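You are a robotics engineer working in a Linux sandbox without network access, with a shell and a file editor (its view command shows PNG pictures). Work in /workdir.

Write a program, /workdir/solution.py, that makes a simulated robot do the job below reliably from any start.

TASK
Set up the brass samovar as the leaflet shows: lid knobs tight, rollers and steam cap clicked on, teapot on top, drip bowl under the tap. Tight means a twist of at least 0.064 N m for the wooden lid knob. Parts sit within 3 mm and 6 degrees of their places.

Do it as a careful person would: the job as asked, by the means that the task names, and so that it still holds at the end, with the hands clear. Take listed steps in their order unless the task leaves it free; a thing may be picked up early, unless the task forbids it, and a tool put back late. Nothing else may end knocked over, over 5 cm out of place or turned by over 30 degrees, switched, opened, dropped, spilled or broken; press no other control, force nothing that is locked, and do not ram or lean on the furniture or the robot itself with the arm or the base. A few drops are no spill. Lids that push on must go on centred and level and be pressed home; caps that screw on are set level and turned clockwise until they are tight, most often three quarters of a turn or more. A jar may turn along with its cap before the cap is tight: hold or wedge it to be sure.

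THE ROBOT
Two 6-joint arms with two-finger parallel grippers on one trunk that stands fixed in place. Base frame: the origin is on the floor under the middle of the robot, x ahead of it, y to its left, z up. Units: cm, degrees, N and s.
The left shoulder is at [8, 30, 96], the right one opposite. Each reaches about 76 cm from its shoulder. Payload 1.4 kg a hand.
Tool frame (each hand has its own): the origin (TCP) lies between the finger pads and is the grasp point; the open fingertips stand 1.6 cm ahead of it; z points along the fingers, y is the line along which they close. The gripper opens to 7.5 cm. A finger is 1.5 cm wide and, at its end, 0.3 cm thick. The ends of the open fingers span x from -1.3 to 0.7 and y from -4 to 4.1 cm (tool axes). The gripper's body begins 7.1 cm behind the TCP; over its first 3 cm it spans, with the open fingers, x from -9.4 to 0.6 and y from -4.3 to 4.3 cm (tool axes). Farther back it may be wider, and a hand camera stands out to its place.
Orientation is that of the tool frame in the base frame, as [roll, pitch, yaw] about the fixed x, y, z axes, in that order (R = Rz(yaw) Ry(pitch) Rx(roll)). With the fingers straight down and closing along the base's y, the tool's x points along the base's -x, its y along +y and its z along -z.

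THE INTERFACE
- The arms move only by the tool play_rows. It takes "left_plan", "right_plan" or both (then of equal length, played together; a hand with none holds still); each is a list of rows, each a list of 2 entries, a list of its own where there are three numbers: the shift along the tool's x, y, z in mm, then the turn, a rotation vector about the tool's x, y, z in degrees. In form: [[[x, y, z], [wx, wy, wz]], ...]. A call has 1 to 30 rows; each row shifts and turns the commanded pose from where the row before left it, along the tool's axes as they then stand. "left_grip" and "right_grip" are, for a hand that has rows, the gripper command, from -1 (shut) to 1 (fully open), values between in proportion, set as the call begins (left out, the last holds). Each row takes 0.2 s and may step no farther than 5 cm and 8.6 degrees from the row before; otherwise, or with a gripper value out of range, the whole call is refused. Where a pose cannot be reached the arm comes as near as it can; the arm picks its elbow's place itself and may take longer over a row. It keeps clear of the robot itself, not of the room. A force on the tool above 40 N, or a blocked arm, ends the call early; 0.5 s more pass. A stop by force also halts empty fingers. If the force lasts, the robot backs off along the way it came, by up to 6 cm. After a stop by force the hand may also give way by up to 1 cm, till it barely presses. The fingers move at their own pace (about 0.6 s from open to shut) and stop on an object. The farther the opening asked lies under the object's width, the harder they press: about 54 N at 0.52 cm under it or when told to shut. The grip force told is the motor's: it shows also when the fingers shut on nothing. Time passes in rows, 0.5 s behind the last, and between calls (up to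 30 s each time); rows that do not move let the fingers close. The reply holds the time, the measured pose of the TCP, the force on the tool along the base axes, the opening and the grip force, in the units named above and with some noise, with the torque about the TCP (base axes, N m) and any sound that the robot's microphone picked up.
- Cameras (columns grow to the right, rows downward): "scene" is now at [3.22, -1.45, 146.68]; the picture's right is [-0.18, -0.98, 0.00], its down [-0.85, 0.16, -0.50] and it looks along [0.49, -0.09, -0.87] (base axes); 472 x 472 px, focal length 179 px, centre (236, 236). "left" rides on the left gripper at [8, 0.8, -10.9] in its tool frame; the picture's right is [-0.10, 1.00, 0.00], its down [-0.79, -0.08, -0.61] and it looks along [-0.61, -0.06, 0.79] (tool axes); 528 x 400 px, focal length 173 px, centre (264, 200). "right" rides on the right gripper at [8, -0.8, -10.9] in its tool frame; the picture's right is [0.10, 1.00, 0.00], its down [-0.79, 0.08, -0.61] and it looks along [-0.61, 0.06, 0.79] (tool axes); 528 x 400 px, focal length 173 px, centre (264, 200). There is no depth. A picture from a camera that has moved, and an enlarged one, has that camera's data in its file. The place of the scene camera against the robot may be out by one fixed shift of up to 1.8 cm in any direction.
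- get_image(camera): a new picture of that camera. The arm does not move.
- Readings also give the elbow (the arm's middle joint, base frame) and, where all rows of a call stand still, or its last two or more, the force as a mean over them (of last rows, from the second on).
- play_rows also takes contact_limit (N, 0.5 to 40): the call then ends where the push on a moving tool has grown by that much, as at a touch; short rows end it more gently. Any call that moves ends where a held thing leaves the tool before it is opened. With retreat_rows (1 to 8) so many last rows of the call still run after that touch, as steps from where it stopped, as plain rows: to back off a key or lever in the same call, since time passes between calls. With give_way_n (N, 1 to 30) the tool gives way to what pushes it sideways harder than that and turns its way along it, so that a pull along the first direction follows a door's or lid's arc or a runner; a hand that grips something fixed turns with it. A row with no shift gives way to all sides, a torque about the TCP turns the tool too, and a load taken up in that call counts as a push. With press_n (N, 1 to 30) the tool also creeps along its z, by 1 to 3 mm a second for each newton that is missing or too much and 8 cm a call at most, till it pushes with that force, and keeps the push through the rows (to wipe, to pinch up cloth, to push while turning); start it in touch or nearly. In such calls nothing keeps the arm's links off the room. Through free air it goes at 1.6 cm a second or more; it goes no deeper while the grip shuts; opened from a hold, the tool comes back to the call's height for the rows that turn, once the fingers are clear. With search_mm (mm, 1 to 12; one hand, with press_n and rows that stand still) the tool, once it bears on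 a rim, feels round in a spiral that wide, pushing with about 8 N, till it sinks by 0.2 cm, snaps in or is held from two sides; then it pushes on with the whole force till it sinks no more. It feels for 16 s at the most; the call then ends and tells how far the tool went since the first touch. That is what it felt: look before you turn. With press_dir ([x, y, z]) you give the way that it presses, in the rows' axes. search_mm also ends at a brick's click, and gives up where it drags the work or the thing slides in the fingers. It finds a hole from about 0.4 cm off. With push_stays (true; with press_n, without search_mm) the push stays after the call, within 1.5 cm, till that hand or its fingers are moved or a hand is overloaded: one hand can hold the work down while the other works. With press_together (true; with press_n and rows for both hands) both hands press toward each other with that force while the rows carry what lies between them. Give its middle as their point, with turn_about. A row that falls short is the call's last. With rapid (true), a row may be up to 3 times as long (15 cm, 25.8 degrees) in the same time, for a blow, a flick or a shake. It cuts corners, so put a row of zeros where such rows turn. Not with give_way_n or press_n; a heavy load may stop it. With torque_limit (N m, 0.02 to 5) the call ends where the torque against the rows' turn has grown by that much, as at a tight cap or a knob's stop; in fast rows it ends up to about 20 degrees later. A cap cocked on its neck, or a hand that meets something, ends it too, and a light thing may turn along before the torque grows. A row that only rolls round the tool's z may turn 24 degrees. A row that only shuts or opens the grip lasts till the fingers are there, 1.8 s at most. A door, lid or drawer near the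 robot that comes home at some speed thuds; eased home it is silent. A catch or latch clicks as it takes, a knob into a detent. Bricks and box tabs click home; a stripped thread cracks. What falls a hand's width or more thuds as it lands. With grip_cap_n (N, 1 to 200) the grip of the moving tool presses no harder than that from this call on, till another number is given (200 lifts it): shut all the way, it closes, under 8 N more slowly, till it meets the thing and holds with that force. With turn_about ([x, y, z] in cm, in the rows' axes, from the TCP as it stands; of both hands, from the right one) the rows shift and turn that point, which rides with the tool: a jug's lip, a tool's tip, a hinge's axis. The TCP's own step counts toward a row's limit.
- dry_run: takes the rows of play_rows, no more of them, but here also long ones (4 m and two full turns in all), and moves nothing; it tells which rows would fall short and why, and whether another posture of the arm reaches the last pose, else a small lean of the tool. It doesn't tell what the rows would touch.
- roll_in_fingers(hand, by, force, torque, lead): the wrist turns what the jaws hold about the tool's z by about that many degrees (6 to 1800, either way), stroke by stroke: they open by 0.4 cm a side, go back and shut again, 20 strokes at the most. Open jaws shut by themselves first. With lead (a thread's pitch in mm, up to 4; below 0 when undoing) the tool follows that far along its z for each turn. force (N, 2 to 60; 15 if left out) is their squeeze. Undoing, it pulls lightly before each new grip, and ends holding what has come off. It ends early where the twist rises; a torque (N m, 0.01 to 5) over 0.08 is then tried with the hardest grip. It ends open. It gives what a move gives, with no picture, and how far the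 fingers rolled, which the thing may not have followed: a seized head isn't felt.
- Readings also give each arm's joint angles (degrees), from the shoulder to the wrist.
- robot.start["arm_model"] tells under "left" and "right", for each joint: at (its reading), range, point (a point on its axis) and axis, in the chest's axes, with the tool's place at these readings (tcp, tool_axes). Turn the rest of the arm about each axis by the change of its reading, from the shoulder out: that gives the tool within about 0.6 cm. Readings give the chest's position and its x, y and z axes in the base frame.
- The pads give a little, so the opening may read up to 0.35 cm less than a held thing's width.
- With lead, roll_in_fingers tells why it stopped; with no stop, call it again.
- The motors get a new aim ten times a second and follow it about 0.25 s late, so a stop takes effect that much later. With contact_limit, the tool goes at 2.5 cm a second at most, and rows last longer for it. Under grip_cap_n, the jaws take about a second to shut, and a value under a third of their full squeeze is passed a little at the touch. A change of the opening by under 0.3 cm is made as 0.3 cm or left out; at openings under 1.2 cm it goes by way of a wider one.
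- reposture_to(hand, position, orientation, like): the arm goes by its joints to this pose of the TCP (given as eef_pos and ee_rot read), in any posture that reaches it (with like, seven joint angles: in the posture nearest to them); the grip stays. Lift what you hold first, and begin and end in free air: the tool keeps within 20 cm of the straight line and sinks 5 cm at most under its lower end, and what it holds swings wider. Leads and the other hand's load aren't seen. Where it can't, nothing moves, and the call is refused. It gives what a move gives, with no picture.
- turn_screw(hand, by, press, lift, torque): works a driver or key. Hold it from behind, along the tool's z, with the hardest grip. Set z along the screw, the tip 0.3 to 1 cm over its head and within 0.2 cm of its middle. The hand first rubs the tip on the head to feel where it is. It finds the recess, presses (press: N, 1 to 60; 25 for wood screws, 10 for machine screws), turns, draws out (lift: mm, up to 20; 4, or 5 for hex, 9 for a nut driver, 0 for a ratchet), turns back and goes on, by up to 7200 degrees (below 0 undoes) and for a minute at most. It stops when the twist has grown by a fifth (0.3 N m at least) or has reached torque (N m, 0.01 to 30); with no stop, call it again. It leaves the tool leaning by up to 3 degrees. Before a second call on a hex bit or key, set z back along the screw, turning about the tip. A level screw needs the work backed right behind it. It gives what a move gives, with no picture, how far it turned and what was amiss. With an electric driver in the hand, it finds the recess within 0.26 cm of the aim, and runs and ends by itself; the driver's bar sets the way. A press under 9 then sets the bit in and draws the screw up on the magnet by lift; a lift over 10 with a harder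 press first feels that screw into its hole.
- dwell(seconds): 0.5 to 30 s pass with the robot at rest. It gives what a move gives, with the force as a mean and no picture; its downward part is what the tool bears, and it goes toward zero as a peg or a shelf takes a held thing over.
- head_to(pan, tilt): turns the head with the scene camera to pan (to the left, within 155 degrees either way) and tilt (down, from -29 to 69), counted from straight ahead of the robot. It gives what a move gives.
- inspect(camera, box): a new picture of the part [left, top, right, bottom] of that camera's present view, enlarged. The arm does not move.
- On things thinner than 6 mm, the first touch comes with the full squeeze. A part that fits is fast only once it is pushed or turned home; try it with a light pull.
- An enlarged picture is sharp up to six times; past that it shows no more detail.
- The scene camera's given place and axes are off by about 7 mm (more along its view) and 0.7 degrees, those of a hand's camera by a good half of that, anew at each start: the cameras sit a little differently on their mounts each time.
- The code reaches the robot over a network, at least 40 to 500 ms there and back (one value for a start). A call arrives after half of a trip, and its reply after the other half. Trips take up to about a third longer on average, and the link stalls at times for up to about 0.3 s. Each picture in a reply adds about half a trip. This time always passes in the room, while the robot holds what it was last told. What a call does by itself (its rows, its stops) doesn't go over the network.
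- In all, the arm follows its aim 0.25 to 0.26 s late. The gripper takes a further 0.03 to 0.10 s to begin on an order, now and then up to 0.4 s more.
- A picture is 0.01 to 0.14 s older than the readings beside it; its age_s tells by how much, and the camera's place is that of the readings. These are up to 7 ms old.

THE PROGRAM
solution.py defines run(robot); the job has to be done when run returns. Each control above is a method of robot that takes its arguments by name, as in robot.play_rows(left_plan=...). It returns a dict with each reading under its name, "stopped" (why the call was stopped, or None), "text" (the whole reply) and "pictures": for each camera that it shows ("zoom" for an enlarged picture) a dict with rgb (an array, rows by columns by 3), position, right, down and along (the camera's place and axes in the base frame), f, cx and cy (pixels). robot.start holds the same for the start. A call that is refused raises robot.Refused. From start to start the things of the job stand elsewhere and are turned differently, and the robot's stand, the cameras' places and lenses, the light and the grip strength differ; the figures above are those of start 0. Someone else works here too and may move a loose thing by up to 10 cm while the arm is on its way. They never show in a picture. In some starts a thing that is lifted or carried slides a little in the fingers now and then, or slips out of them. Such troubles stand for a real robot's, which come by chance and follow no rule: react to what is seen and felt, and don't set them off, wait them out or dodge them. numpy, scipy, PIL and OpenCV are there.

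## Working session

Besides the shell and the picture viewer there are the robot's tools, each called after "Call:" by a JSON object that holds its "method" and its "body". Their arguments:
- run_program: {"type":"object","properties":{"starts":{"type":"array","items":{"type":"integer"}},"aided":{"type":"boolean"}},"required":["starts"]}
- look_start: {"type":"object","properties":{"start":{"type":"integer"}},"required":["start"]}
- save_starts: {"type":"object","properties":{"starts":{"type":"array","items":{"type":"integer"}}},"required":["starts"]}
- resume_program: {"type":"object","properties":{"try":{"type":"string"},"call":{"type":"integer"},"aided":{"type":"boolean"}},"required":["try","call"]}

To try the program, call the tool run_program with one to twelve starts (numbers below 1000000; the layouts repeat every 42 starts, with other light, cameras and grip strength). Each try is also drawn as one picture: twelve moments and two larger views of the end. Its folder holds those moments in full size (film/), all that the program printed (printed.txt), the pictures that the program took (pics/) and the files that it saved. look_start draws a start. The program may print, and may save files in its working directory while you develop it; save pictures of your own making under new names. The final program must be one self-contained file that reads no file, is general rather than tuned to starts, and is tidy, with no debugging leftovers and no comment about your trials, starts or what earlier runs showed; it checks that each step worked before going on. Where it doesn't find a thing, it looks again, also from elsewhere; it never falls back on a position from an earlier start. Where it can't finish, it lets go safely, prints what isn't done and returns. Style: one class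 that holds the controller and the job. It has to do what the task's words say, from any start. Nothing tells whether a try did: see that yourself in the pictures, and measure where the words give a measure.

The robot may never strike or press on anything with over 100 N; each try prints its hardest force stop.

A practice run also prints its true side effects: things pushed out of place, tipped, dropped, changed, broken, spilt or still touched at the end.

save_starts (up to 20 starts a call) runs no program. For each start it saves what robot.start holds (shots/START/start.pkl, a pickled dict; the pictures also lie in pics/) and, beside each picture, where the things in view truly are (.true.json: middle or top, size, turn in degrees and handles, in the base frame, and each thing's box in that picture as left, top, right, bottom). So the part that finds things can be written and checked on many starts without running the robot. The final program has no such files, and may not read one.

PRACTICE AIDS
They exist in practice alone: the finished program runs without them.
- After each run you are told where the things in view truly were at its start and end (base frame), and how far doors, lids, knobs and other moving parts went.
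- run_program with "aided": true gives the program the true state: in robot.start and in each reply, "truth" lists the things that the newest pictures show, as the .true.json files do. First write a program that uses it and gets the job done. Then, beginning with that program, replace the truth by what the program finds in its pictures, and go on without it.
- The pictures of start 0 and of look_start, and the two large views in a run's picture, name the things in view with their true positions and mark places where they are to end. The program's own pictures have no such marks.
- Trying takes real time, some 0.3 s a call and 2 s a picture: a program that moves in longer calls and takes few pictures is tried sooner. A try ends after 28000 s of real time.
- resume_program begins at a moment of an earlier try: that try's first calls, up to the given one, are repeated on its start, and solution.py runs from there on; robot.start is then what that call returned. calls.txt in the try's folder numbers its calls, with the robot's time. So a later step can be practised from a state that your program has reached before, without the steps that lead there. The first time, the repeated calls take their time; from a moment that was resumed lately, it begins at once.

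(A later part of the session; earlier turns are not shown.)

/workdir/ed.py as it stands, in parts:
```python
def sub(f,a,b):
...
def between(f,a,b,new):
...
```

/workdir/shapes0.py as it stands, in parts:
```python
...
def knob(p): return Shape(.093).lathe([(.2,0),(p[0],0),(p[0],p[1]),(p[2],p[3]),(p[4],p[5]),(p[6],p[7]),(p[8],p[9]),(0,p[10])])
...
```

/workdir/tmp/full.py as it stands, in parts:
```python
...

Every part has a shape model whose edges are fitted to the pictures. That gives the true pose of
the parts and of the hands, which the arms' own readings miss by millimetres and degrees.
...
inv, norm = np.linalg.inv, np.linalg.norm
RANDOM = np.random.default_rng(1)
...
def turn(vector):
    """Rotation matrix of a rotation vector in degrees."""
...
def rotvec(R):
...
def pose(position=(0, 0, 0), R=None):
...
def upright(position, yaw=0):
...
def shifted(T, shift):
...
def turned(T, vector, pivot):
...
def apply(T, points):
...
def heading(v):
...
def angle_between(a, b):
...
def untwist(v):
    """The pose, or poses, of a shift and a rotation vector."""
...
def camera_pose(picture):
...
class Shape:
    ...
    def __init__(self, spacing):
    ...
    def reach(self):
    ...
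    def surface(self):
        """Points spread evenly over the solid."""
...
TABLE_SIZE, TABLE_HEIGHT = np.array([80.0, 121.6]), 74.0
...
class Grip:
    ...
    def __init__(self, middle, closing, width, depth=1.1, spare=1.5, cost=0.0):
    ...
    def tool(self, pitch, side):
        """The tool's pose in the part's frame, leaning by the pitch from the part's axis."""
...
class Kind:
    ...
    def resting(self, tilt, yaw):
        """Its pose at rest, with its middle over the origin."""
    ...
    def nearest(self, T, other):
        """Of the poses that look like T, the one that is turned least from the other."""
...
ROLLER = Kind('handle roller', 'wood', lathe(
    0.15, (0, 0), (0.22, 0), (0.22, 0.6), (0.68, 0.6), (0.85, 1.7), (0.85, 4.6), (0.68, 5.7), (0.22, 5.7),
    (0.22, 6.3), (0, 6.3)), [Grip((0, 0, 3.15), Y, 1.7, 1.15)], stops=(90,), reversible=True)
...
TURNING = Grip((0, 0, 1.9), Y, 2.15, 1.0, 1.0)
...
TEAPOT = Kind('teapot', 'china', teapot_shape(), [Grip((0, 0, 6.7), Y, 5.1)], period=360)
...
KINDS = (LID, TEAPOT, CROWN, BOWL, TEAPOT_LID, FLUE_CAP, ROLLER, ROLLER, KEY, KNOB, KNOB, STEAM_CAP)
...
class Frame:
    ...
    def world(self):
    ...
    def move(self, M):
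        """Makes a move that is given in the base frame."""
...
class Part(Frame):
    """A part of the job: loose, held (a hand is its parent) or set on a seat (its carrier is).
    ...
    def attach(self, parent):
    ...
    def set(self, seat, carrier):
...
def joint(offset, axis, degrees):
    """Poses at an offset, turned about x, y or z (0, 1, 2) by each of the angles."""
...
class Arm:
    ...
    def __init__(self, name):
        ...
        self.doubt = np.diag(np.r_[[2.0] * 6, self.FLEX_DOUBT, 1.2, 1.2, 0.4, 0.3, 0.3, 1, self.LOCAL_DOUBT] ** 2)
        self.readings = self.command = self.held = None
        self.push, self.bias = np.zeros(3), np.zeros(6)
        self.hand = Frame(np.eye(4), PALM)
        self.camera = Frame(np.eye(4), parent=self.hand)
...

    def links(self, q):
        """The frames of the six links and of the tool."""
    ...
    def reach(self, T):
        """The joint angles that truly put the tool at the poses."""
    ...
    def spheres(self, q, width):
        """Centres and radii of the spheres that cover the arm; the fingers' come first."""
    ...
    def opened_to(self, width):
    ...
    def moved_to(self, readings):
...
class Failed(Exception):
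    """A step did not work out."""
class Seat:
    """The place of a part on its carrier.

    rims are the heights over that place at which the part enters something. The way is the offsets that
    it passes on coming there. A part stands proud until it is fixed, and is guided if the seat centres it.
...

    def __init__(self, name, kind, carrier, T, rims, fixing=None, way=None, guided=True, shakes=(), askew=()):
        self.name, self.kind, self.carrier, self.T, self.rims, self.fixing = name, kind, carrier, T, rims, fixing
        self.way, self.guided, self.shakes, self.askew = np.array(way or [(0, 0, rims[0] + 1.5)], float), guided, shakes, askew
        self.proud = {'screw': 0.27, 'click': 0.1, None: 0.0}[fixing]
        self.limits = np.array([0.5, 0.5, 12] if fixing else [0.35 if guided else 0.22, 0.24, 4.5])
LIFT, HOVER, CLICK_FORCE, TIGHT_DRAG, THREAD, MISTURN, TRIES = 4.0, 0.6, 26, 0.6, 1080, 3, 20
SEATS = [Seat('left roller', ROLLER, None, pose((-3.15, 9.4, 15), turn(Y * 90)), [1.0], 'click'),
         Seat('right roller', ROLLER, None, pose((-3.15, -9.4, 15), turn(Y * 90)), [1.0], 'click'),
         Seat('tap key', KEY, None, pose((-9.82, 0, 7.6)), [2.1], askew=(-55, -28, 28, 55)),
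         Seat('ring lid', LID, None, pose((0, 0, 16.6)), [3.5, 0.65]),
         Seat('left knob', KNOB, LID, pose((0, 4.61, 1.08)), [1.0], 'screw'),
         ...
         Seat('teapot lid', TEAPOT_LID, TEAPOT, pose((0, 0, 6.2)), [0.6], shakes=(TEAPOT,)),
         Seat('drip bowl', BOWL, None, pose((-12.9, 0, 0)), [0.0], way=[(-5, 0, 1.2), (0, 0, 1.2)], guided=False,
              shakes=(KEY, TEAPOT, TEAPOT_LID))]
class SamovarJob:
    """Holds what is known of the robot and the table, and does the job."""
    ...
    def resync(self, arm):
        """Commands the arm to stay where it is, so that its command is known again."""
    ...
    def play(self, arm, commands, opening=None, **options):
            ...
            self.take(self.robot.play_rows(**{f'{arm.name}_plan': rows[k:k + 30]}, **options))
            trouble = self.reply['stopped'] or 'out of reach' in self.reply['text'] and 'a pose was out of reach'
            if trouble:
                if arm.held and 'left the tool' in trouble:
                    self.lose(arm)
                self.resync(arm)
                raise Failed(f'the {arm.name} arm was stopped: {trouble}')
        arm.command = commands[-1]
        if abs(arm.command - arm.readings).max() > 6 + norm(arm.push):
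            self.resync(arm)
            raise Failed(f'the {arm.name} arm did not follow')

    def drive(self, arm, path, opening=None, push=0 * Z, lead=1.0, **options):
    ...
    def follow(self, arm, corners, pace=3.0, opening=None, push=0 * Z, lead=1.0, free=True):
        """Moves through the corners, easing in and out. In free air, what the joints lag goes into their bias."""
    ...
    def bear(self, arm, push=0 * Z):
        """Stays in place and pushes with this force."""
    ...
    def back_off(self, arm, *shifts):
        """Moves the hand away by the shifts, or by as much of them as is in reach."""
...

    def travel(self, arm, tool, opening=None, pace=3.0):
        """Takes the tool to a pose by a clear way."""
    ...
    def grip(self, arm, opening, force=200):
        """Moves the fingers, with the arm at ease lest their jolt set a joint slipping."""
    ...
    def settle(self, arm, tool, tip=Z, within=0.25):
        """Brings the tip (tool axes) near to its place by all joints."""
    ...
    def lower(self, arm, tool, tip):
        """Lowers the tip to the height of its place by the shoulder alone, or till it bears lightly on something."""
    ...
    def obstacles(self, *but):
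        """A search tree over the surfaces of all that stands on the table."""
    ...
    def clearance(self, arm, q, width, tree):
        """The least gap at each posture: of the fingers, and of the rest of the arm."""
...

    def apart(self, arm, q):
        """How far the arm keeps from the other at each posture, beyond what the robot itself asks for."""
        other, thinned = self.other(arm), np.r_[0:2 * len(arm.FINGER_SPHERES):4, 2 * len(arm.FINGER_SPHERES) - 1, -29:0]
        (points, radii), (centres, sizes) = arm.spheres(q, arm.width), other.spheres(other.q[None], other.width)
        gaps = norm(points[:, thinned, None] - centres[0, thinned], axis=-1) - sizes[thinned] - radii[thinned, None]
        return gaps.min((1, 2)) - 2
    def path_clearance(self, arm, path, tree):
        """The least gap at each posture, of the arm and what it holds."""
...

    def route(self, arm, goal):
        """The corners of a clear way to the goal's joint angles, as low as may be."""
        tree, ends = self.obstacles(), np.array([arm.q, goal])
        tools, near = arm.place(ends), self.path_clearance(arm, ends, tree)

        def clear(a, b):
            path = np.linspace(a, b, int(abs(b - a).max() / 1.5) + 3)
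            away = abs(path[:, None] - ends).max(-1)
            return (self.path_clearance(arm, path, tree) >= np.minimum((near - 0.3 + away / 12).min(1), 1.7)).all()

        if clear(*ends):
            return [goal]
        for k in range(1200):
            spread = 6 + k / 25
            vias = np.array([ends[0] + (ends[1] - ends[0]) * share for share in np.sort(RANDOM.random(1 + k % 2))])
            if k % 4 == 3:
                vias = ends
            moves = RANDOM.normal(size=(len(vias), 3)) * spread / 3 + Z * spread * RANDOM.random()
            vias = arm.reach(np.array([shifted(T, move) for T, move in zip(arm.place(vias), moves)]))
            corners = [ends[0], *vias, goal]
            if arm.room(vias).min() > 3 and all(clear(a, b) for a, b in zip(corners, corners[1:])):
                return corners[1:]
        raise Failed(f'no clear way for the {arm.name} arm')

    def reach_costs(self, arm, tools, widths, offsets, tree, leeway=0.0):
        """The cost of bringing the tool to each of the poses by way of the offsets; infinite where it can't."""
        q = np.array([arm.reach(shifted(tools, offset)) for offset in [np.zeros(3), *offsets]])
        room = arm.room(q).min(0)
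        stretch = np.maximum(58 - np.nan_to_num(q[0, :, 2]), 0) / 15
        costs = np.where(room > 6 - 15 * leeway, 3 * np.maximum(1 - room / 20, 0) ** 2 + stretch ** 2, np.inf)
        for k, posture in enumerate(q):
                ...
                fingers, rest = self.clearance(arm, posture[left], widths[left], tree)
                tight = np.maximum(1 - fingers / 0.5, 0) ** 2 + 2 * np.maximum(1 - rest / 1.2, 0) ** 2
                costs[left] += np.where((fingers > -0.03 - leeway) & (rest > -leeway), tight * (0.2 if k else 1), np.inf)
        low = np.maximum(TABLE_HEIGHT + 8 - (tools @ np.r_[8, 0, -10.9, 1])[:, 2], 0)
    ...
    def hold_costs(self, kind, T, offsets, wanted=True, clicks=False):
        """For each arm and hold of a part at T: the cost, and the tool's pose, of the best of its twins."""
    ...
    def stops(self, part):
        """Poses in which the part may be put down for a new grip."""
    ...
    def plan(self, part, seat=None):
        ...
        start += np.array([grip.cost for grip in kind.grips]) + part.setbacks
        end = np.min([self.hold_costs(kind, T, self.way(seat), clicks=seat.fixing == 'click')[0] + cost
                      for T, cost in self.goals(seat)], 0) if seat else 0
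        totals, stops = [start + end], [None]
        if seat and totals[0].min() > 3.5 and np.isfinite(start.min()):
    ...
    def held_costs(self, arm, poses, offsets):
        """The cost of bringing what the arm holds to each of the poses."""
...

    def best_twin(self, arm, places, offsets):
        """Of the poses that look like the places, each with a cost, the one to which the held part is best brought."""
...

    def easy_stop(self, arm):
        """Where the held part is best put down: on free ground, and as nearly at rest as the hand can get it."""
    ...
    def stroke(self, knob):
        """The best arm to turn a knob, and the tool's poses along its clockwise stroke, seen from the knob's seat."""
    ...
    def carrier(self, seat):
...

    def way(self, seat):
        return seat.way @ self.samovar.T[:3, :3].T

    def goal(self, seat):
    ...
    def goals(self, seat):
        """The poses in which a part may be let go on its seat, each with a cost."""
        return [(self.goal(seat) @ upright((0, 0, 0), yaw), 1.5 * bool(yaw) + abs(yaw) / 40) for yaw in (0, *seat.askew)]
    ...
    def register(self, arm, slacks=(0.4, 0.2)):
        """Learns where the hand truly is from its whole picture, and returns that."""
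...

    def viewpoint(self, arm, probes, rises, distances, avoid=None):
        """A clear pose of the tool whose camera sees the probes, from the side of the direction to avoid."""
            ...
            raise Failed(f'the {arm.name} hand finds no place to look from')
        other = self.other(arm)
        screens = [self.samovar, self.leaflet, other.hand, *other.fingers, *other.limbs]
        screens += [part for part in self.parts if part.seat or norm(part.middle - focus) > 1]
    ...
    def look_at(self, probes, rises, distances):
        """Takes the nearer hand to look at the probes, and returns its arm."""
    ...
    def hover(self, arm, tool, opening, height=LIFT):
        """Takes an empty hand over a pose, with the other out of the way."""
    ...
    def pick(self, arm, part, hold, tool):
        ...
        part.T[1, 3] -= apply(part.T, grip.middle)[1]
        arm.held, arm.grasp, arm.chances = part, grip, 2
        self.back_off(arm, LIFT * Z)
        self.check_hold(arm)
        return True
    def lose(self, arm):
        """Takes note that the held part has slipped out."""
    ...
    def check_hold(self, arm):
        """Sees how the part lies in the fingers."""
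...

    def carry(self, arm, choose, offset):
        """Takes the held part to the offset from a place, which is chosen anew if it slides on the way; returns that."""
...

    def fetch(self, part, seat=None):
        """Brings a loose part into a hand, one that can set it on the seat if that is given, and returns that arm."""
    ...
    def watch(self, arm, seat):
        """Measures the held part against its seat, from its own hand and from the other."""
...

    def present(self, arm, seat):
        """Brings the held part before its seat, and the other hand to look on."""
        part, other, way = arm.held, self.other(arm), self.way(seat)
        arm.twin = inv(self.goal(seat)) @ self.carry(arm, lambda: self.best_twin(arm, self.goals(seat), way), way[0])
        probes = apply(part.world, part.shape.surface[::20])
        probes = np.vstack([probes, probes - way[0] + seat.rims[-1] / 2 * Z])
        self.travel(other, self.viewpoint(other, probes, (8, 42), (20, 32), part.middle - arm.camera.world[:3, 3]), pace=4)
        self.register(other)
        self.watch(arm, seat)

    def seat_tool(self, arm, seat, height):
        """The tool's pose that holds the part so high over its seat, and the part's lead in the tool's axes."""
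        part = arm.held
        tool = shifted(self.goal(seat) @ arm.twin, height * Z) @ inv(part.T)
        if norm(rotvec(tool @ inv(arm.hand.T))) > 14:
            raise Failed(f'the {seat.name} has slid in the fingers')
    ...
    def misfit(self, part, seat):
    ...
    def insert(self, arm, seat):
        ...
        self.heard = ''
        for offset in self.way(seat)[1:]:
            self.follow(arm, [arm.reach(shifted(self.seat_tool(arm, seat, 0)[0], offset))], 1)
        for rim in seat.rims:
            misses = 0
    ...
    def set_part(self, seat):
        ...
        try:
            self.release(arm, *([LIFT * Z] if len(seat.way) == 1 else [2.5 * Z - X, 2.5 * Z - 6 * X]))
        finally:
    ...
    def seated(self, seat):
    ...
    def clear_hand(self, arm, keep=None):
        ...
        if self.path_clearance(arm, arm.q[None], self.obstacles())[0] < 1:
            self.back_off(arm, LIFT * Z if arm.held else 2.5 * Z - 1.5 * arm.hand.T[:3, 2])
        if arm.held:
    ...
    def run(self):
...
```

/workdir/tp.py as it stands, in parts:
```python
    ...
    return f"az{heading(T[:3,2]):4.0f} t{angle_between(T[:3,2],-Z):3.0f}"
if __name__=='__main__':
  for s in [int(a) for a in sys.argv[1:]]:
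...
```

```bash
cd /workdir; cp -r src tmp/src_ctx8; cat ed.py; python3 - <<'E'
from ed import *
sub('e_arm','''        self.readings = self.command = self.held = None
        self.push, self.bias = np.zeros(3), np.zeros(6)
''','''        self.readings = self.command = self.held = self.grasp = self.twin = None
        self.push, self.bias, self.chances = np.zeros(3), np.zeros(6), 0
''')
between('f_head','    rims are the heights','    def __init__(self, name, kind, carrier','''    rims are the heights over that place at which the part enters something. A way is the offsets that
    it passes on coming there. A part stands proud until it is fixed, and is guided if the seat centres it.
    The limits are those of its misfit. Setting it shakes some kinds of parts that were set before.
    askew are other turns at which it may go in, to be turned to its place afterwards.
    """

''')
sub('f_head','fixing=None, way=None, guided','fixing=None, ways=None, guided')
sub('f_head','''        self.way, self.guided, self.shakes, self.askew = np.array(way or [(0, 0, rims[0] + 1.5)], float), guided, shakes, askew
''','''        self.ways = np.array(ways or [[Z * (rims[0] + 1.5)]])
        self.guided, self.shakes, self.askew = guided, shakes, askew
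''')
sub('f_head',"SEATS = [Seat('left roller'","""UNDER_TAP = [1.8 * Z - np.outer(np.linspace(5, 0, 5), turn(Z * yaw)[0]) for yaw in (0, -45, 45, -90, 90)]
SEATS = [Seat('left roller'""")
sub('f_head',"[3.5, 0.65]),","[3.5, 0.65], askew=(-56, -28, 28, 56)),")
sub('f_head',"way=[(-5, 0, 1.2), (0, 0, 1.2)], guided=False,","ways=UNDER_TAP, guided=False,")

sub('h_move','''            trouble = self.reply['stopped'] or 'out of reach' in self.reply['text'] and 'a pose was out of reach'
            if trouble:
                if arm.held and 'left the tool' in trouble:
                    self.lose(arm)
                self.resync(arm)
                raise Failed(f'the {arm.name} arm was stopped: {trouble}')
        arm.command = commands[-1]
        if abs(arm.command - arm.readings).max() > 6 + norm(arm.push):
            self.resync(arm)
            raise Failed(f'the {arm.name} arm did not follow')
''','''            stop, short = self.reply['stopped'], 'out of reach' in self.reply['text']
            if stop and arm.held and 'left the tool' in stop:
                self.lose(arm)
            if stop or short:
                break
        arm.command = commands[-1]
        lags = abs(arm.command - arm.readings).max() > (2.5 if short else 6 + norm(arm.push))
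        if stop or short or lags:
            self.resync(arm)
        if stop or lags:
            raise Failed(f'the {arm.name} arm ' + (f'was stopped: {stop}' if stop else 'did not get there'))
''')
sub('h_move','''    def travel(self''','''    def withdraw(self, arm, shift=LIFT * Z):
        """Backs the hand off by the shift; from under the tap it leaves sideways, by the way with the most room."""
        offset = apply(arm.hand.T, Z) - self.goal(SEATS[-1])[:3, 3]
        if norm(offset[:2]) > 7 or offset[2] > 5.5:
            return self.back_off(arm, shift)
        tree, rise = self.obstacles(), max(4.4 - offset[2], 0) * Z

        def room(shifts):
            path = arm.reach(np.array([shifted(arm.hand.T, each) for each in shifts]))
            return -np.inf if arm.room(path).min() < 1 else np.minimum(self.path_clearance(arm, path, tree), 1.5).cumsum().min(
                initial=0) + self.path_clearance(arm, path, tree).min()

        self.back_off(arm, rise, max(((way - offset) * [1, 1, 0] + rise for way in self.ways(SEATS[-1])), key=room)[0])

    def travel(self''')
E
```

```text
def sub(f,a,b):
    f='/workdir/src/'+f+'.py' if '.' not in f else f
    s=open(f).read();assert s.count(a)==1,(f,a,s.count(a));open(f,'w').write(s.replace(a,b))
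def between(f,a,b,new):
    f='/workdir/src/'+f+'.py' if '.' not in f else f
    s=open(f).read();i=s.index(a);j=s.index(b,i) if b else len(s);open(f,'w').write(s[:i]+new+s[j:])
```

```bash
cd /workdir; python3 - <<'E'
from ed import *
between('h_move','        def room(shifts):','    def travel(self','''        def room(shifts):
            path = arm.reach(untwist(np.c_[shifts, 0 * shifts]) @ arm.hand.T)
            gaps = self.path_clearance(arm, path, tree) if arm.room(path).min() > 1 else -9
            return np.min(gaps) + np.mean(gaps)

        self.back_off(arm, rise, max(self.ways(SEATS[-1]) * [1, 1, 0] + rise, key=room)[0])

''')
# planning
sub('i_plan','''    def apart(self, arm, q):
        """How far the arm keeps from the other at each posture, beyond what the robot itself asks for."""
        other, thinned = self.other(arm), np.r_[0:2 * len(arm.FINGER_SPHERES):4, 2 * len(arm.FINGER_SPHERES) - 1, -29:0]
        (points, radii), (centres, sizes) = arm.spheres(q, arm.width), other.spheres(other.q[None], other.width)
''','''    def apart(self, arm, q, posture=None):
        """How far the arm keeps from the other, as that stands or at the posture, beyond what the robot asks for."""
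        other, thinned = self.other(arm), np.r_[0:2 * len(arm.FINGER_SPHERES):4, 2 * len(arm.FINGER_SPHERES) - 1, -29:0]
        points, radii = arm.spheres(q, arm.width)
        centres, sizes = other.spheres((other.q if posture is None else posture)[None], other.width)
''')
sub('i_plan','np.maximum(58 - np.nan_to_num(q[0, :, 2]), 0) / 15','np.maximum(56 - np.nan_to_num(q[..., 2]).min(0), 0) / 14')
sub('i_plan','''        end = np.min([self.hold_costs(kind, T, self.way(seat), clicks=seat.fixing == 'click')[0] + cost
                      for T, cost in self.goals(seat)], 0) if seat else 0
''','''        end = np.min([self.hold_costs(kind, T, way, clicks=seat.fixing == 'click')[0] + cost
                      for T, way, cost in self.goals(seat)], 0) if seat else 0
''')
between('i_plan','    def best_twin(','    def easy_stop','''    def best_twin(self, arm, goals):
        """Of the poses that look like those of the goals, the one to which the held part is best brought, and the way."""
        twins = arm.held.kind.twins
        costs = np.array([self.held_costs(arm, T @ twins, way) + cost for T, way, cost in goals])
        if not np.isfinite(costs.min()):
            arm.chances = 0
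            raise Failed(f'the {arm.held.kind.name} lies badly in the fingers')
        goal, twin = np.unravel_index(costs.argmin(), costs.shape)
        return goals[goal][0] @ twins[twin], goals[goal][1]

''')
sub('i_plan','''    def way(self, seat):
        return seat.way @ self.samovar.T[:3, :3].T
''','''    def ways(self, seat):
        return seat.ways @ self.samovar.T[:3, :3].T
''')
between('i_plan','        """The poses in which a part may be let go',None,'''        """The poses in which a part may be let go on its seat, each with a way there and a cost."""
        return [(self.goal(seat) @ upright((0, 0, 0), yaw), way, 1.5 * bool(yaw) + abs(yaw) / 40)
                for yaw in (0, *seat.askew) for way in self.ways(seat)]
''')
# viewpoint
between('j_look','    def viewpoint(','        other = self.other(arm)\n        screens','''    def viewpoint(self, arm, probes, rises, distances, avoid=None, posture=None):
        """A clear pose of the tool whose camera sees the probes; from higher and farther than asked if need be.

        It looks across the direction to avoid, and leaves the other arm room to get to the posture.
        """
        n, focus, tree = 2000, probes.mean(0), self.obstacles()
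        for more in range(3):
            rise = RANDOM.uniform(rises[0], min(rises[1] + 15 * more, 85), n)
            far = RANDOM.uniform(distances[0], distances[1] + 4 * more, n)
            azimuth = heading(focus - arm.shoulder) + RANDOM.uniform(-100, 100, n)
            sight = joint(focus, 2, azimuth) @ joint((0, 0, 0), 1, rise) @ pose(R=np.c_[Y, Z, X])
            cameras = sight @ joint((0, 0, 0), 2, RANDOM.uniform(-25, 25, n)) @ joint((0, 0, 0), 0, -RANDOM.uniform(16, 34, n))
            cameras[:, :3, 3] -= far[:, None] * sight[:, :3, 2]
            tools = cameras @ inv(arm.camera.T)
            q = arm.reach(tools)
            costs = far / 25 + norm(q - arm.q, axis=1) / 400
            if avoid is not None:
                costs += 2 * np.sin(np.radians(azimuth - heading(avoid) + 90)) ** 2
            good = np.flatnonzero(arm.room(q) > 6)
            good = good[np.argsort(costs[good])]
            if len(good):
                good = good[np.minimum(self.path_clearance(arm, q[good], tree), self.apart(arm, q[good], posture)) > 1.9][:50]
            if len(good) > 4:
                break
        if not len(good):
            raise Failed(f'the {arm.name} hand finds no place to look from')
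''')
# job
sub('k_job','''        arm.held, arm.grasp, arm.chances = part, grip, 2
        self.back_off(arm, LIFT * Z)
''','''        arm.held, arm.grasp, arm.chances = part, grip, 2
        self.withdraw(arm)
''')
between('k_job','    def carry(','    def fetch(','''    def carry(self, arm, choose):
        """Takes the held part to the start of a way to a place, both chosen anew if it slides; returns the two."""
        part = arm.held
        for _ in range(3):
            (place, way), before = choose(), part.T
            self.travel(arm, shifted(place, way[0]) @ inv(part.T))
            self.register(arm)
            self.check_hold(arm)
            if norm(rotvec(part.kind.nearest(part.T, before) @ inv(before))) < 6:
                break
        return place, way

    def release(self, arm):
        """Lets go of the held part and backs off."""
        arm.held.attach(None)
        arm.held = None
        self.bear(arm)
        self.grip(arm, arm.grasp.opening)
        self.withdraw(arm)

    def put_down(self, arm, stop=None):
        """Stands the held part on the table, at the stop if one is given."""
        part, way = arm.held, [LIFT * Z]
        stop, _ = self.carry(arm, lambda: (self.easy_stop(arm), way) if stop is None else self.best_twin(arm, [(stop, way, 0)]))
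        tip = apply(part.T, part.shape.middle)
        self.settle(arm, shifted(stop, 0.6 * Z) @ inv(part.T), tip)
        self.lower(arm, shifted(stop, -0.15 * Z) @ inv(part.T), tip)
        self.release(arm)

''')
between('k_job','    def present(','    def seat_tool','''    def present(self, arm, seat):
        """Brings the held part along a way to its seat, with the other hand looking on."""
        part, other = arm.held, self.other(arm)
        place, way = self.carry(arm, lambda: self.best_twin(arm, self.goals(seat)))
        arm.twin = inv(self.goal(seat)) @ place
        probes = apply(part.world, part.shape.surface[::20])
        probes = np.vstack([probes, probes - way[0] + seat.rims[-1] / 2 * Z])
        sight, posture = part.middle - arm.camera.world[:3, 3], arm.reach(place @ inv(part.T))
        self.travel(other, self.viewpoint(other, probes, (8, 42), (20, 32), sight, posture), pace=4)
        self.register(other)
        self.watch(arm, seat)
        if len(way) > 1:
            self.follow(arm, [arm.reach(shifted(self.seat_tool(arm, seat, 0)[0], way[-1]))], 1)

''')
sub('k_job','''        for offset in self.way(seat)[1:]:
            self.follow(arm, [arm.reach(shifted(self.seat_tool(arm, seat, 0)[0], offset))], 1)
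''','')
sub('k_job',"self.release(arm, *([LIFT * Z] if len(seat.way) == 1 else [2.5 * Z - X, 2.5 * Z - 6 * X]))","self.release(arm)")
sub('k_job',"self.back_off(arm, LIFT * Z if arm.held else 2.5 * Z - 1.5 * arm.hand.T[:3, 2])","self.withdraw(arm, LIFT * Z if arm.held else 2.5 * Z - 1.5 * arm.hand.T[:3, 2])")
E
grep -n "path_clearance(arm, arm.q\[None\]" src/*.py; grep -n "def blank" -A12 dv.py
```

```text
src/k_job.py:452:        if self.path_clearance(arm, arm.q[None], self.obstacles())[0] < 1:
65:def blank():
66-    return SamovarJob(type('R',(),dict(start=pickle.load(open('/workdir/shots/0/start.pkl','rb'))))())
```

```bash
cd /workdir; python3 - <<'E'
from ed import *
between('h_move','    def withdraw(','        def room(shifts):','''    def under_tap(self, arm):
        offset = apply(arm.hand.T, Z) - self.goal(SEATS[-1])[:3, 3]
        return norm(offset[:2]) < 7 and offset[2] < 5.5

    def withdraw(self, arm, shift=LIFT * Z):
        """Backs the hand off by the shift; from under the tap it leaves sideways, by the way with the most room."""
        if not self.under_tap(arm):
            return self.back_off(arm, shift)
        tree, rise = self.obstacles(), max(TABLE_HEIGHT + 4.4 - apply(arm.hand.T, Z)[2], 0) * Z

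''')
sub('k_job',"        if self.path_clearance(arm, arm.q[None], self.obstacles())[0] < 1:","        if self.path_clearance(arm, arm.q[None], self.obstacles())[0] < 1 or self.under_tap(arm):")
E
cat > dry.py <<'E'
"""dry.py S... : the whole job on true layouts with a kinematic stand-in for the robot (tests planning only). S>=100: layout S%20 with jittered parts"""
from tp import *
import dv,traceback
class Dry(SamovarJob):
    def follow(s,arm,corners,pace=3,opening=None,push=0*Z,lead=1,free=True):
        if np.isnan(corners).any(): raise Failed('out of reach')
        for q in corners:
            path=np.linspace(arm.q,q,12);g=min(x.min() for x in s.clearance(arm,path,arm.width,s.obstacles()))
            if g<-.25 and arm.width>arm.gw+.1:s.out+=f'[hit {g:.1f} {traceback.extract_stack()[-2].name}]'
            arm.moved_to(q)
        if opening:arm.opened_to(opening)
        s.n+=1
    def drive(s,arm,path,opening=None,**k): arm.moved_to(path[-1]);s.n+=1
    def resync(s,arm):pass
    def register(s,arm,*a):pass
    def track_samovar(s):pass
    def sight(s,arm,part):pass
    def check_hold(s,arm):
        if not hasattr(arm.held,'j'): arm.held.j=1;arm.held.T=pose(Z*arm.grasp.depth)@untwist(RANDOM.normal(size=6)*[.15,0,.15,1,2,1])@pose(-Z*arm.grasp.depth)@arm.held.T
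    def watch(s,arm,seat):pass
    def examine(s,part): s.look_at(apply(part.T,part.shape.surface[::40]),(40,60),(19,25));part.examined=True
    def pick(s,arm,part,hold,tool):
        s.w=arm.gw=part.kind.grips[hold].width;s.out+=f' {arm.name[0].upper()}{s.cost:.1f}t{angle_between(tool[:3,2],-Z):.0f}';part.__dict__.pop('j',0);return super().pick(arm,part,hold,tool)
    def plan(s,*a):
        r=super().plan(*a);s.cost=r[0];return r
    def grip(s,arm,opening,force=200): arm.opened_to(opening or s.w)
    def insert(s,arm,seat):
        for h in (seat.rims[0]+HOVER,0): s.follow(arm,[arm.reach(s.seat_tool(arm,seat,h)[0])])
        s.out+=f'>e{arm.q[2]:.0f}'
    def click(s,arm,seat):pass
    def sits(s,part,slack):return True
    def turn_home(s,part): s.out+=' th';s.w=part.kind.grips[0].width;[setattr(a,'gw',s.w) for a in s.arms];super().turn_home(part)
    def tighten(s,knob):
        arm,st=s.stroke(knob);s.out+=f' st{arm.name[0]}{5*len(st)}';arm.gw=2.15;s.hover(arm,shifted(st[len(st)//2],s.goal(knob.seat)[:3,3]),TURNING.opening,2.5);knob.fast=True
        p=knob.parent;p.move(turned(np.eye(4),-Z*12,p.middle));p.checked=False;knob.T=knob.seat.T
    def do_step(s,seat):
        if not s.seated(seat):s.out+=f' |{SEATS.index(seat)}'
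        super().do_step(seat)
    def recover(s,seat):
        for arm in sorted(s.arms,key=lambda a:bool(a.held)):s.clear_hand(arm,seat.kind)
    def report(s,t): s.out+=f' !!{t}' if isinstance(t,Failed) else traceback.format_exc()
    def open_seats(s): return [x for x in super().open_seats() if ONLY is None or SEATS.index(x) in ONLY]
ONLY=eval(os.environ.get('ONLY','None'))
def job(S):
    import io,contextlib
    J=world(S%20);J.__class__=Dry;J.out='';J.n=0;t0=time.time();R=np.random.default_rng(S)
    for a in J.arms: a.camera.T=inv(a.links(J.first_readings[a])[6])@camera_pose(J.robot.start['pictures'][a.name]);a.gw=0
    J.robot.Refused=KeyError
    if S>=100:
        for p in J.parts: p.move(turned(np.eye(4),Z*R.uniform(0,360)*(p.kind is not ROLLER and p.kind is not TEAPOT),p.middle))
    for k in set(KINDS):
        while sum(p.kind is k for p in J.parts)<KINDS.count(k): J.parts.append(Part(k,shifted(k.resting(k.stops[0],0),[30,J.samovar.T[1,3]+5,74])))
    if ONLY:
        for seat in SEATS[:min(ONLY)]:
            p=[p for p in J.parts if p.kind is seat.kind and not p.seat][0];p.T=J.goal(seat);p.set(seat,J.carrier(seat))
    with contextlib.redirect_stdout(io.StringIO()) as f: J.run()
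    return f'{S} {J.samovar.T[:2,3].round()}{J.out} :: {f.getvalue().strip()[:60]} {time.time()-t0:.0f}s'
if __name__=='__main__':
    from multiprocessing import Pool
    for r in Pool(min(os.cpu_count(),8)).imap(job,[int(a) for a in sys.argv[1:]]):print(r,flush=True)
E
nproc; python3 -c "import dv"; time ONLY=[11] OMP_NUM_THREADS=1 python3 dry.py $(seq 0 19)
```

```text
2
0 [56. -8.] |11 R0.1t20>e78 :: The samovar is set up. 18s
1 [ 55. -13.] |11 R0.3t30>e84 :: The samovar is set up. 27s
2 [ 56. -10.] |11 R0.1t20>e80 :: The samovar is set up. 18s
3 [42.  0.] |11 R0.2t20 !!no clear way for the right arm |11 !!no clear way for the right arm |11 !!no clear way for the right arm |11 R0.4t16 !!no clear way for the right arm |11 !!no clear way for the right arm |11 !!no clear way for the right arm |11 R0.6t21 !!no clear way for the right arm |11 !!no clear way for the right arm |11 !!no clear way for the right arm |11 R0.7t12 !!no clear way for the right arm |11 !!no clear way for the right arm |11 !!no clear way for the right arm |11 R0.8t17 !!no clear way for the right arm |11 !!no clear way for the right arm |11 !!no clear way for the right arm |11 R1.0t20 !!no clear way for the right arm |11 !!no clear way for the right arm |11 !!no clear way for the right arm |11 R1.0t6 !!no clear way for the right arm |11 !!no clear way for the right arm :: Not done: drip bowl. 387s
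4 [ 45. -12.] |11 R0.1t20 !!no clear way for the right arm |11 !!no clear way for the right arm |11 !!no clear way for the right arm !!no clear way for the right arm !!no clear way for the right arm !!no clear way for the right arm !!no clear way for the right arm !!no clear way for the right arm !!no clear way for the right arm !!no clear way for the right arm !!no clear way for the right arm !!no clear way for the right arm !!no clear way for the right arm !!no clear way for the right arm !!no clear way for the right arm !!no clear way for the right arm !!no clear way for the right arm !!no clear way for the right arm !!no clear way for the right arm !!no clear way for the right arm !!no clear way for the right arm :: Not done: drip bowl. 163s
5 [54. -7.] |11 R0.1t20>e89 :: The samovar is set up. 18s
6 [51. -8.] |11 R0.1t20>e91 :: The samovar is set up. 21s
7 [ 42. -13.] |11 R0.1t20 !!no clear way for the right arm |11 !!no clear way for the right arm |11 !!no clear way for the right arm !!no clear way for the right arm !!no clear way for the right arm !!no clear way for the right arm !!no clear way for the right arm !!no clear way for the right arm !!no clear way for the right arm !!no clear way for the right arm !!no clear way for the right arm !!no clear way for the right arm !!no clear way for the right arm !!no clear way for the right arm !!no clear way for the right arm !!no clear way for the right arm !!no clear way for the right arm !!no clear way for the right arm !!no clear way for the right arm !!no clear way for the right arm !!no clear way for the right arm :: Not done: drip bowl. 235s
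8 [52. -3.] |11 R0.1t20>e88 :: The samovar is set up. 18s
9 [ 46. -14.] |11 R0.1t20 !!no clear way for the right arm |11 !!no clear way for the right arm |11 !!no clear way for the right arm !!no clear way for the right arm !!no clear way for the right arm |11 R0.1t23>e116 :: The samovar is set up. 92s
10 [58. -9.] |11 R0.2t25>e70 :: The samovar is set up. 22s
11 [63. -3.] |11 R0.5t25>e56 :: The samovar is set up. 12s
12 [56. -7.] |11 R0.1t20>e92 :: The samovar is set up. 14s
13 [58. -8.] |11 R0.1t20>e73 :: The samovar is set up. 15s
14 [ 51. -14.] |11 R0.1t20 !!no clear way for the right arm |11>e98 :: The samovar is set up. 29s
15 [62. -4.] |11 R1.4t45>e106 :: The samovar is set up. 9s
16 [42. -8.] |11 R0.1t20>e111 :: The samovar is set up. 25s
17 [51. -9.] |11 R0.1t20>e101 :: The samovar is set up. 18s
Still running in the background as job /tmp/bash_jobs.1000/3fc350fdcf78 (pid 8743).
```

```bash
cd /workdir; cat /tmp/bash_jobs.1000/3fc350fdcf78/stdout | tail -3 | cut -c1-300; kill -- -$(cat /tmp/bash_jobs.1000/3fc350fdcf78/pid) 2>/dev/null
```

```text
17 [51. -9.] |11 R0.1t20>e101 :: The samovar is set up. 18s
18 [53. -3.] |11 R0.1t20>e72 :: The samovar is set up. 17s
19 [57.  1.] |11 R0.1t20>e58 :: The samovar is set up. 14s
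```

```bash
cd /workdir; cat > t1.py <<'E'
import os;os.environ['ONLY']='[11]'
from dry import *
class Stop(Exception):pass
def route(s,arm,goal):
    if arm.held:
        tree=s.obstacles();T=arm.place(goal);print('goal',goal.round(),'tip',T[:3,3].round(1),'z',T[:3,2].round(2),'x',T[:3,0].round(2),'from',arm.q.round())
        for h in (0,2,4,6,8,12,16,20):
            q=arm.reach(shifted(T,h*Z))[None];print(h,q[0].round(),np.round(s.clearance(arm,q,arm.width,tree),1).T,s.path_clearance(arm,q,tree).round(1))
        raise Stop
    return SamovarJob.route(s,arm,goal)
Dry.route=route
for S in (3,4,7):
    try:
        import contextlib;contextlib.redirect_stdout=lambda f:contextlib.nullcontext(f)
        job(S)
    except Stop:pass
E
time python3 t1.py
```

```text
goal [ 68.  63.  57.  73. 104. -51.] tip [28.8  6.  79.6] z [ 0.14 -0.29 -0.95] x [ 0.47 -0.82  0.33] from [-10.  19. 127.  34.  70.  92.]
0 [ 68.  63.  57.  73. 104. -51.] [[2. 2.]] [1.8]
2 [ 68.  61.  55.  76. 104. -51.] [[2. 2.]] [1.8]
4 [ 68.  60.  53.  80. 104. -51.] [[2. 2.]] [1.8]
6 [ 68.  59.  50.  84. 104. -51.] [[2. 2.]] [1.6]
8 [ 68.  59.  46.  88. 104. -51.] [[2. 2.]] [1.6]
12 [ 68.  60.  35.  98. 104. -51.] [[2. 2.]] [2.]
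goal [ 68.  63.  57.  73. 104. -51.] tip [28.8  6.  79.6] z [ 0.14 -0.29 -0.95] x [ 0.47 -0.82  0.33] from [-10.  19. 127.  34.  70.  92.]
0 [ 68.  63.  57.  73. 104. -51.] [[2. 2.]] [1.8]
2 [ 68.  61.  55.  76. 104. -51.] [[2. 2.]] [1.8]
4 [ 68.  60.  53.  80. 104. -51.] [[2. 2.]] [1.8]
6 [ 68.  59.  50.  84. 104. -51.] [[2. 2.]] [1.6]
8 [ 68.  59.  46.  88. 104. -51.] [[2. 2.]] [1.6]
12 [ 68.  60.  35.  98. 104. -51.] [[2. 2.]] [2.]
goal [ 68.  63.  57.  73. 104. -51.] tip [28.8  6.  79.6] z [ 0.14 -0.29 -0.95] x [ 0.47 -0.82  0.33] from [-10.  19. 127.  34.  70.  92.]
0 [ 68.  63.  57.  73. 104. -51.] [[2. 2.]] [1.8]
2 [ 68.  61.  55.  76. 104. -51.] [[2. 2.]] [1.8]
4 [ 68.  60.  53.  80. 104. -51.] [[2. 2.]] [1.8]
6 [ 68.  59.  50.  84. 104. -51.] [[2. 2.]] [1.6]
8 [ 68.  59.  46.  88. 104. -51.] [[2. 2.]] [1.6]
12 [ 68.  60.  35.  98. 104. -51.] [[2. 2.]] [2.]
goal [  8.  27. 113.  41.  72.  88.] tip [ 38.1 -15.9  82.8] z [-0.05  0.3  -0.95] x [-0.17  0.94  0.31] from [-10.  19. 127.  34.  70.  92.]
0 [  8.  27. 113.  41.  72.  88.] [[2. 2.]] [2.]
2 [  8.  24. 112.  45.  72.  88.] [[2. 2.]] [2.]
4 [  8.  22. 110.  49.  72.  88.] [[2. 2.]] [2.]
6 [  8.  20. 107.  53.  72.  88.] [[2. 2.]] [2.]
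8 [  8.  18. 105.  57.  72.  88.] [[2. 2.]] [2.]
12 [ 8. 16. 98. 66. 72. 88.] [[2. 2.]] [2.]
16 [ 8. 15. 90. 75. 72. 88.] [[2. 2.]] [2.]
20 [ 8. 16. 81. 84. 72. 88.] [[2. 2.]] [2.]
goal [ 60.  33. 112.  43. 107. -57.] tip [28.  -8.1 79.7] z [ 0.18 -0.26 -0.95] x [ 0.45 -0.83  0.32] from [  4.  46.  81.  58. 109. -73.]
0 [ 60.  33. 112.  43. 107. -57.] [[2.  1.5]] [1.5]
2 [ 60.  31. 111.  47. 107. -57.] [[2.  1.5]] [1.5]
4 [ 60.  28. 109.  51. 107. -57.] [[2.  1.5]] [1.5]
6 [ 60.  26. 107.  55. 107. -57.] [[2.  1.5]] [1.5]
8 [ 60.  24. 105.  59. 107. -57.] [[2. 2.]] [2.]
12 [ 60.  21. 100.  68. 107. -57.] [[2. 2.]] [2.]
16 [ 60.  19.  93.  77. 107. -57.] [[2. 2.]] [2.]
20 [ 60.  18.  85.  85. 107. -57.] [[2. 2.]] [2.]
goal [ 60.  34. 112.  44. 108. -62.] tip [28.3 -8.8 79.6] z [ 0.19 -0.3  -0.94] x [ 0.52 -0.78  0.35] from [ -3.  24. 118.  35. 110. -96.]
0 [ 60.  34. 112.  44. 108. -62.] [[2.  1.3]] [1.3]
2 [ 60.  31. 111.  48. 108. -62.] [[2.  1.3]] [1.3]
4 [ 60.  29. 110.  52. 108. -62.] [[2.  1.3]] [1.3]
6 [ 60.  26. 108.  56. 108. -62.] [[2.  1.3]] [1.3]
8 [ 60.  24. 106.  60. 108. -62.] [[2. 2.]] [1.6]
12 [ 60.  21. 101.  69. 108. -62.] [[2. 2.]] [2.]
16 [ 60.  19.  94.  77. 108. -62.] [[2. 2.]] [2.]
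20 [ 60.  18.  86.  86. 108. -62.] [[2. 2.]] [2.]
real	0m24.830s
user	0m23.935s
sys	0m0.986s
```

```bash
cd /workdir; python3 - <<'E'
from ed import *
between('i_plan','    def route(','    def reach_costs(','''    def route(self, arm, goal):
        """The corners of a clear way to the goal's joint angles; ways grow at random from both ends till two meet."""
        tree, ends = self.obstacles(), np.array([arm.q, goal])
        near, margin, ways = self.path_clearance(arm, ends, tree), 1.7, ([ends[:1]], [ends[1:]])

        def clear(a, b):
            path = np.linspace(a, b, int(abs(b - a).max() / 1.5) + 3)
            needed = np.minimum((near - 0.3 + abs(path[:, None] - ends).max(-1) / 12).min(1), margin)
            return all((self.path_clearance(arm, path[k::4], tree) >= needed[k::4]).all() for k in (2, 0, 1, 3) if k < len(path))

        if clear(*ends):
            return [goal]
        for k in range(1500):
            own, others, margin = ways[k % 2], ways[1 - k % 2], np.interp(k, (150, 700), (1.7, 1.0))
            way = own[RANDOM.integers(len(own))] if k % 3 else own[0]
            toward = way[-1] + (others[0][0] - way[-1]) * max(RANDOM.uniform(-0.3, 0.6), 0)
            shift = (RANDOM.normal(size=3) / 2.5 + Z * RANDOM.random()) * min(6 + k / 10, 16)
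            q = arm.reach(shifted(arm.place(toward), shift)) + RANDOM.normal(size=6) * np.r_[0, 0, 0, 1, 1, 2] * min(k / 10, 12)
            if arm.room(q) > 3 and clear(way[-1], q):
                own.append(np.vstack([way, q]))
                rest = min(others, key=lambda other: abs(other[-1] - q).max())
                if clear(q, rest[-1]):
                    corners = list(np.vstack([own[-1], rest[::-1]])[::-1 if k % 2 else 1])
                    for i in range(len(corners) - 2, 0, -1):
                        if clear(corners[i - 1], corners[i + 1]):
                            del corners[i]
                    return corners[1:]
        raise Failed(f'no clear way for the {arm.name} arm')

''')
sub('i_plan',"+ 2 * np.maximum(1 - rest / 1.2, 0) ** 2\n","+ 2 * np.maximum(1 - rest / 1.2, 0) ** 2 + 0.5 - rest / 4\n")
sub('dry.py',"    def resync(s,arm):pass","""    def route(s,arm,goal):
        t=time.time();r=super().route(arm,goal);t=time.time()-t
        if t>2 or len(r)>3:s.out+=f'[r{len(r)} {t:.0f}s]'
        return r
    def resync(s,arm):pass""")
sub('dry.py',"ONLY=eval(","dv.TRIES=4\nONLY=eval(")
E
python3 -c "import dv"; head -12 dv.py; time ONLY=[11] OMP_NUM_THREADS=1 timeout 500 python3 dry.py 3 4 7 9 14 16 0 11 15 1
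```

```text
"""dev helpers on top of src/*"""
import glob,pickle,os,sys,time
def _load(files):
    for f in files: exec(compile(open(f).read(),f,'exec'),globals())
open('/workdir/tmp/full.py','w').write(''.join(open(f).read() for f in sorted(glob.glob('/workdir/src/*.py')))) if os.getcwd()=='/workdir' else 0
_load(['/workdir/tmp/full.py'])
np.set_printoptions(precision=2,suppress=True,linewidth=170)
from PIL import Image,ImageDraw
def campose(p):
    U,_,Vt=np.linalg.svd(np.c_[p['right'],p['down'],p['along']]);return pose(p['position'],U@Vt)
def overlay(pic,scale=1.5,label='',flip=False,things=None):
    im=cv2.resize(pic.rgb,None,fx=scale,fy=scale,interpolation=cv2.INTER_CUBIC)
3 [42.  0.] |11 R0.4t20[r3 4s] !!the left hand finds no place to look from |11>e80[r3 3s] :: The samovar is set up. 22s
4 [ 45. -12.] |11 R0.1t25[r3 2s] !!the left hand finds no place to look from |11 !!the left hand finds no place to look from |11 !!the left hand finds no place to look from |11 R0.1t32>e109 :: The samovar is set up. 32s
7 [ 42. -13.] |11 R0.1t30[r4 4s] !!the left hand finds no place to look from |11 !!the left hand finds no place to look from |11 !!the left hand finds no place to look from |11 R0.3t24 !!the left hand finds no place to look from :: Not done: drip bowl. 34s
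9 [ 46. -14.] |11 R0.1t25[r4 3s]>e116 :: The samovar is set up. 15s
14 [ 51. -14.] |11 R0.1t25[r4 1s] !!the left hand finds no place to look from |11 !!the left hand finds no place to look from |11>e92 :: The samovar is set up. 18s
16 [42. -8.] |11 R0.1t25[r4 2s]>e106 :: The samovar is set up. 13s
0 [56. -8.] |11 R0.1t25>e77 :: The samovar is set up. 12s
11 [63. -3.] |11 R0.5t25>e63 :: The samovar is set up. 11s
15 [62. -4.] |11 R1.4t30>e56 :: The samovar is set up. 11s
1 [ 55. -13.] |11 R0.3t30[r4 1s]>e103 :: The samovar is set up. 11s
real	1m32.482s
user	2m51.517s
sys	0m6.729s
```

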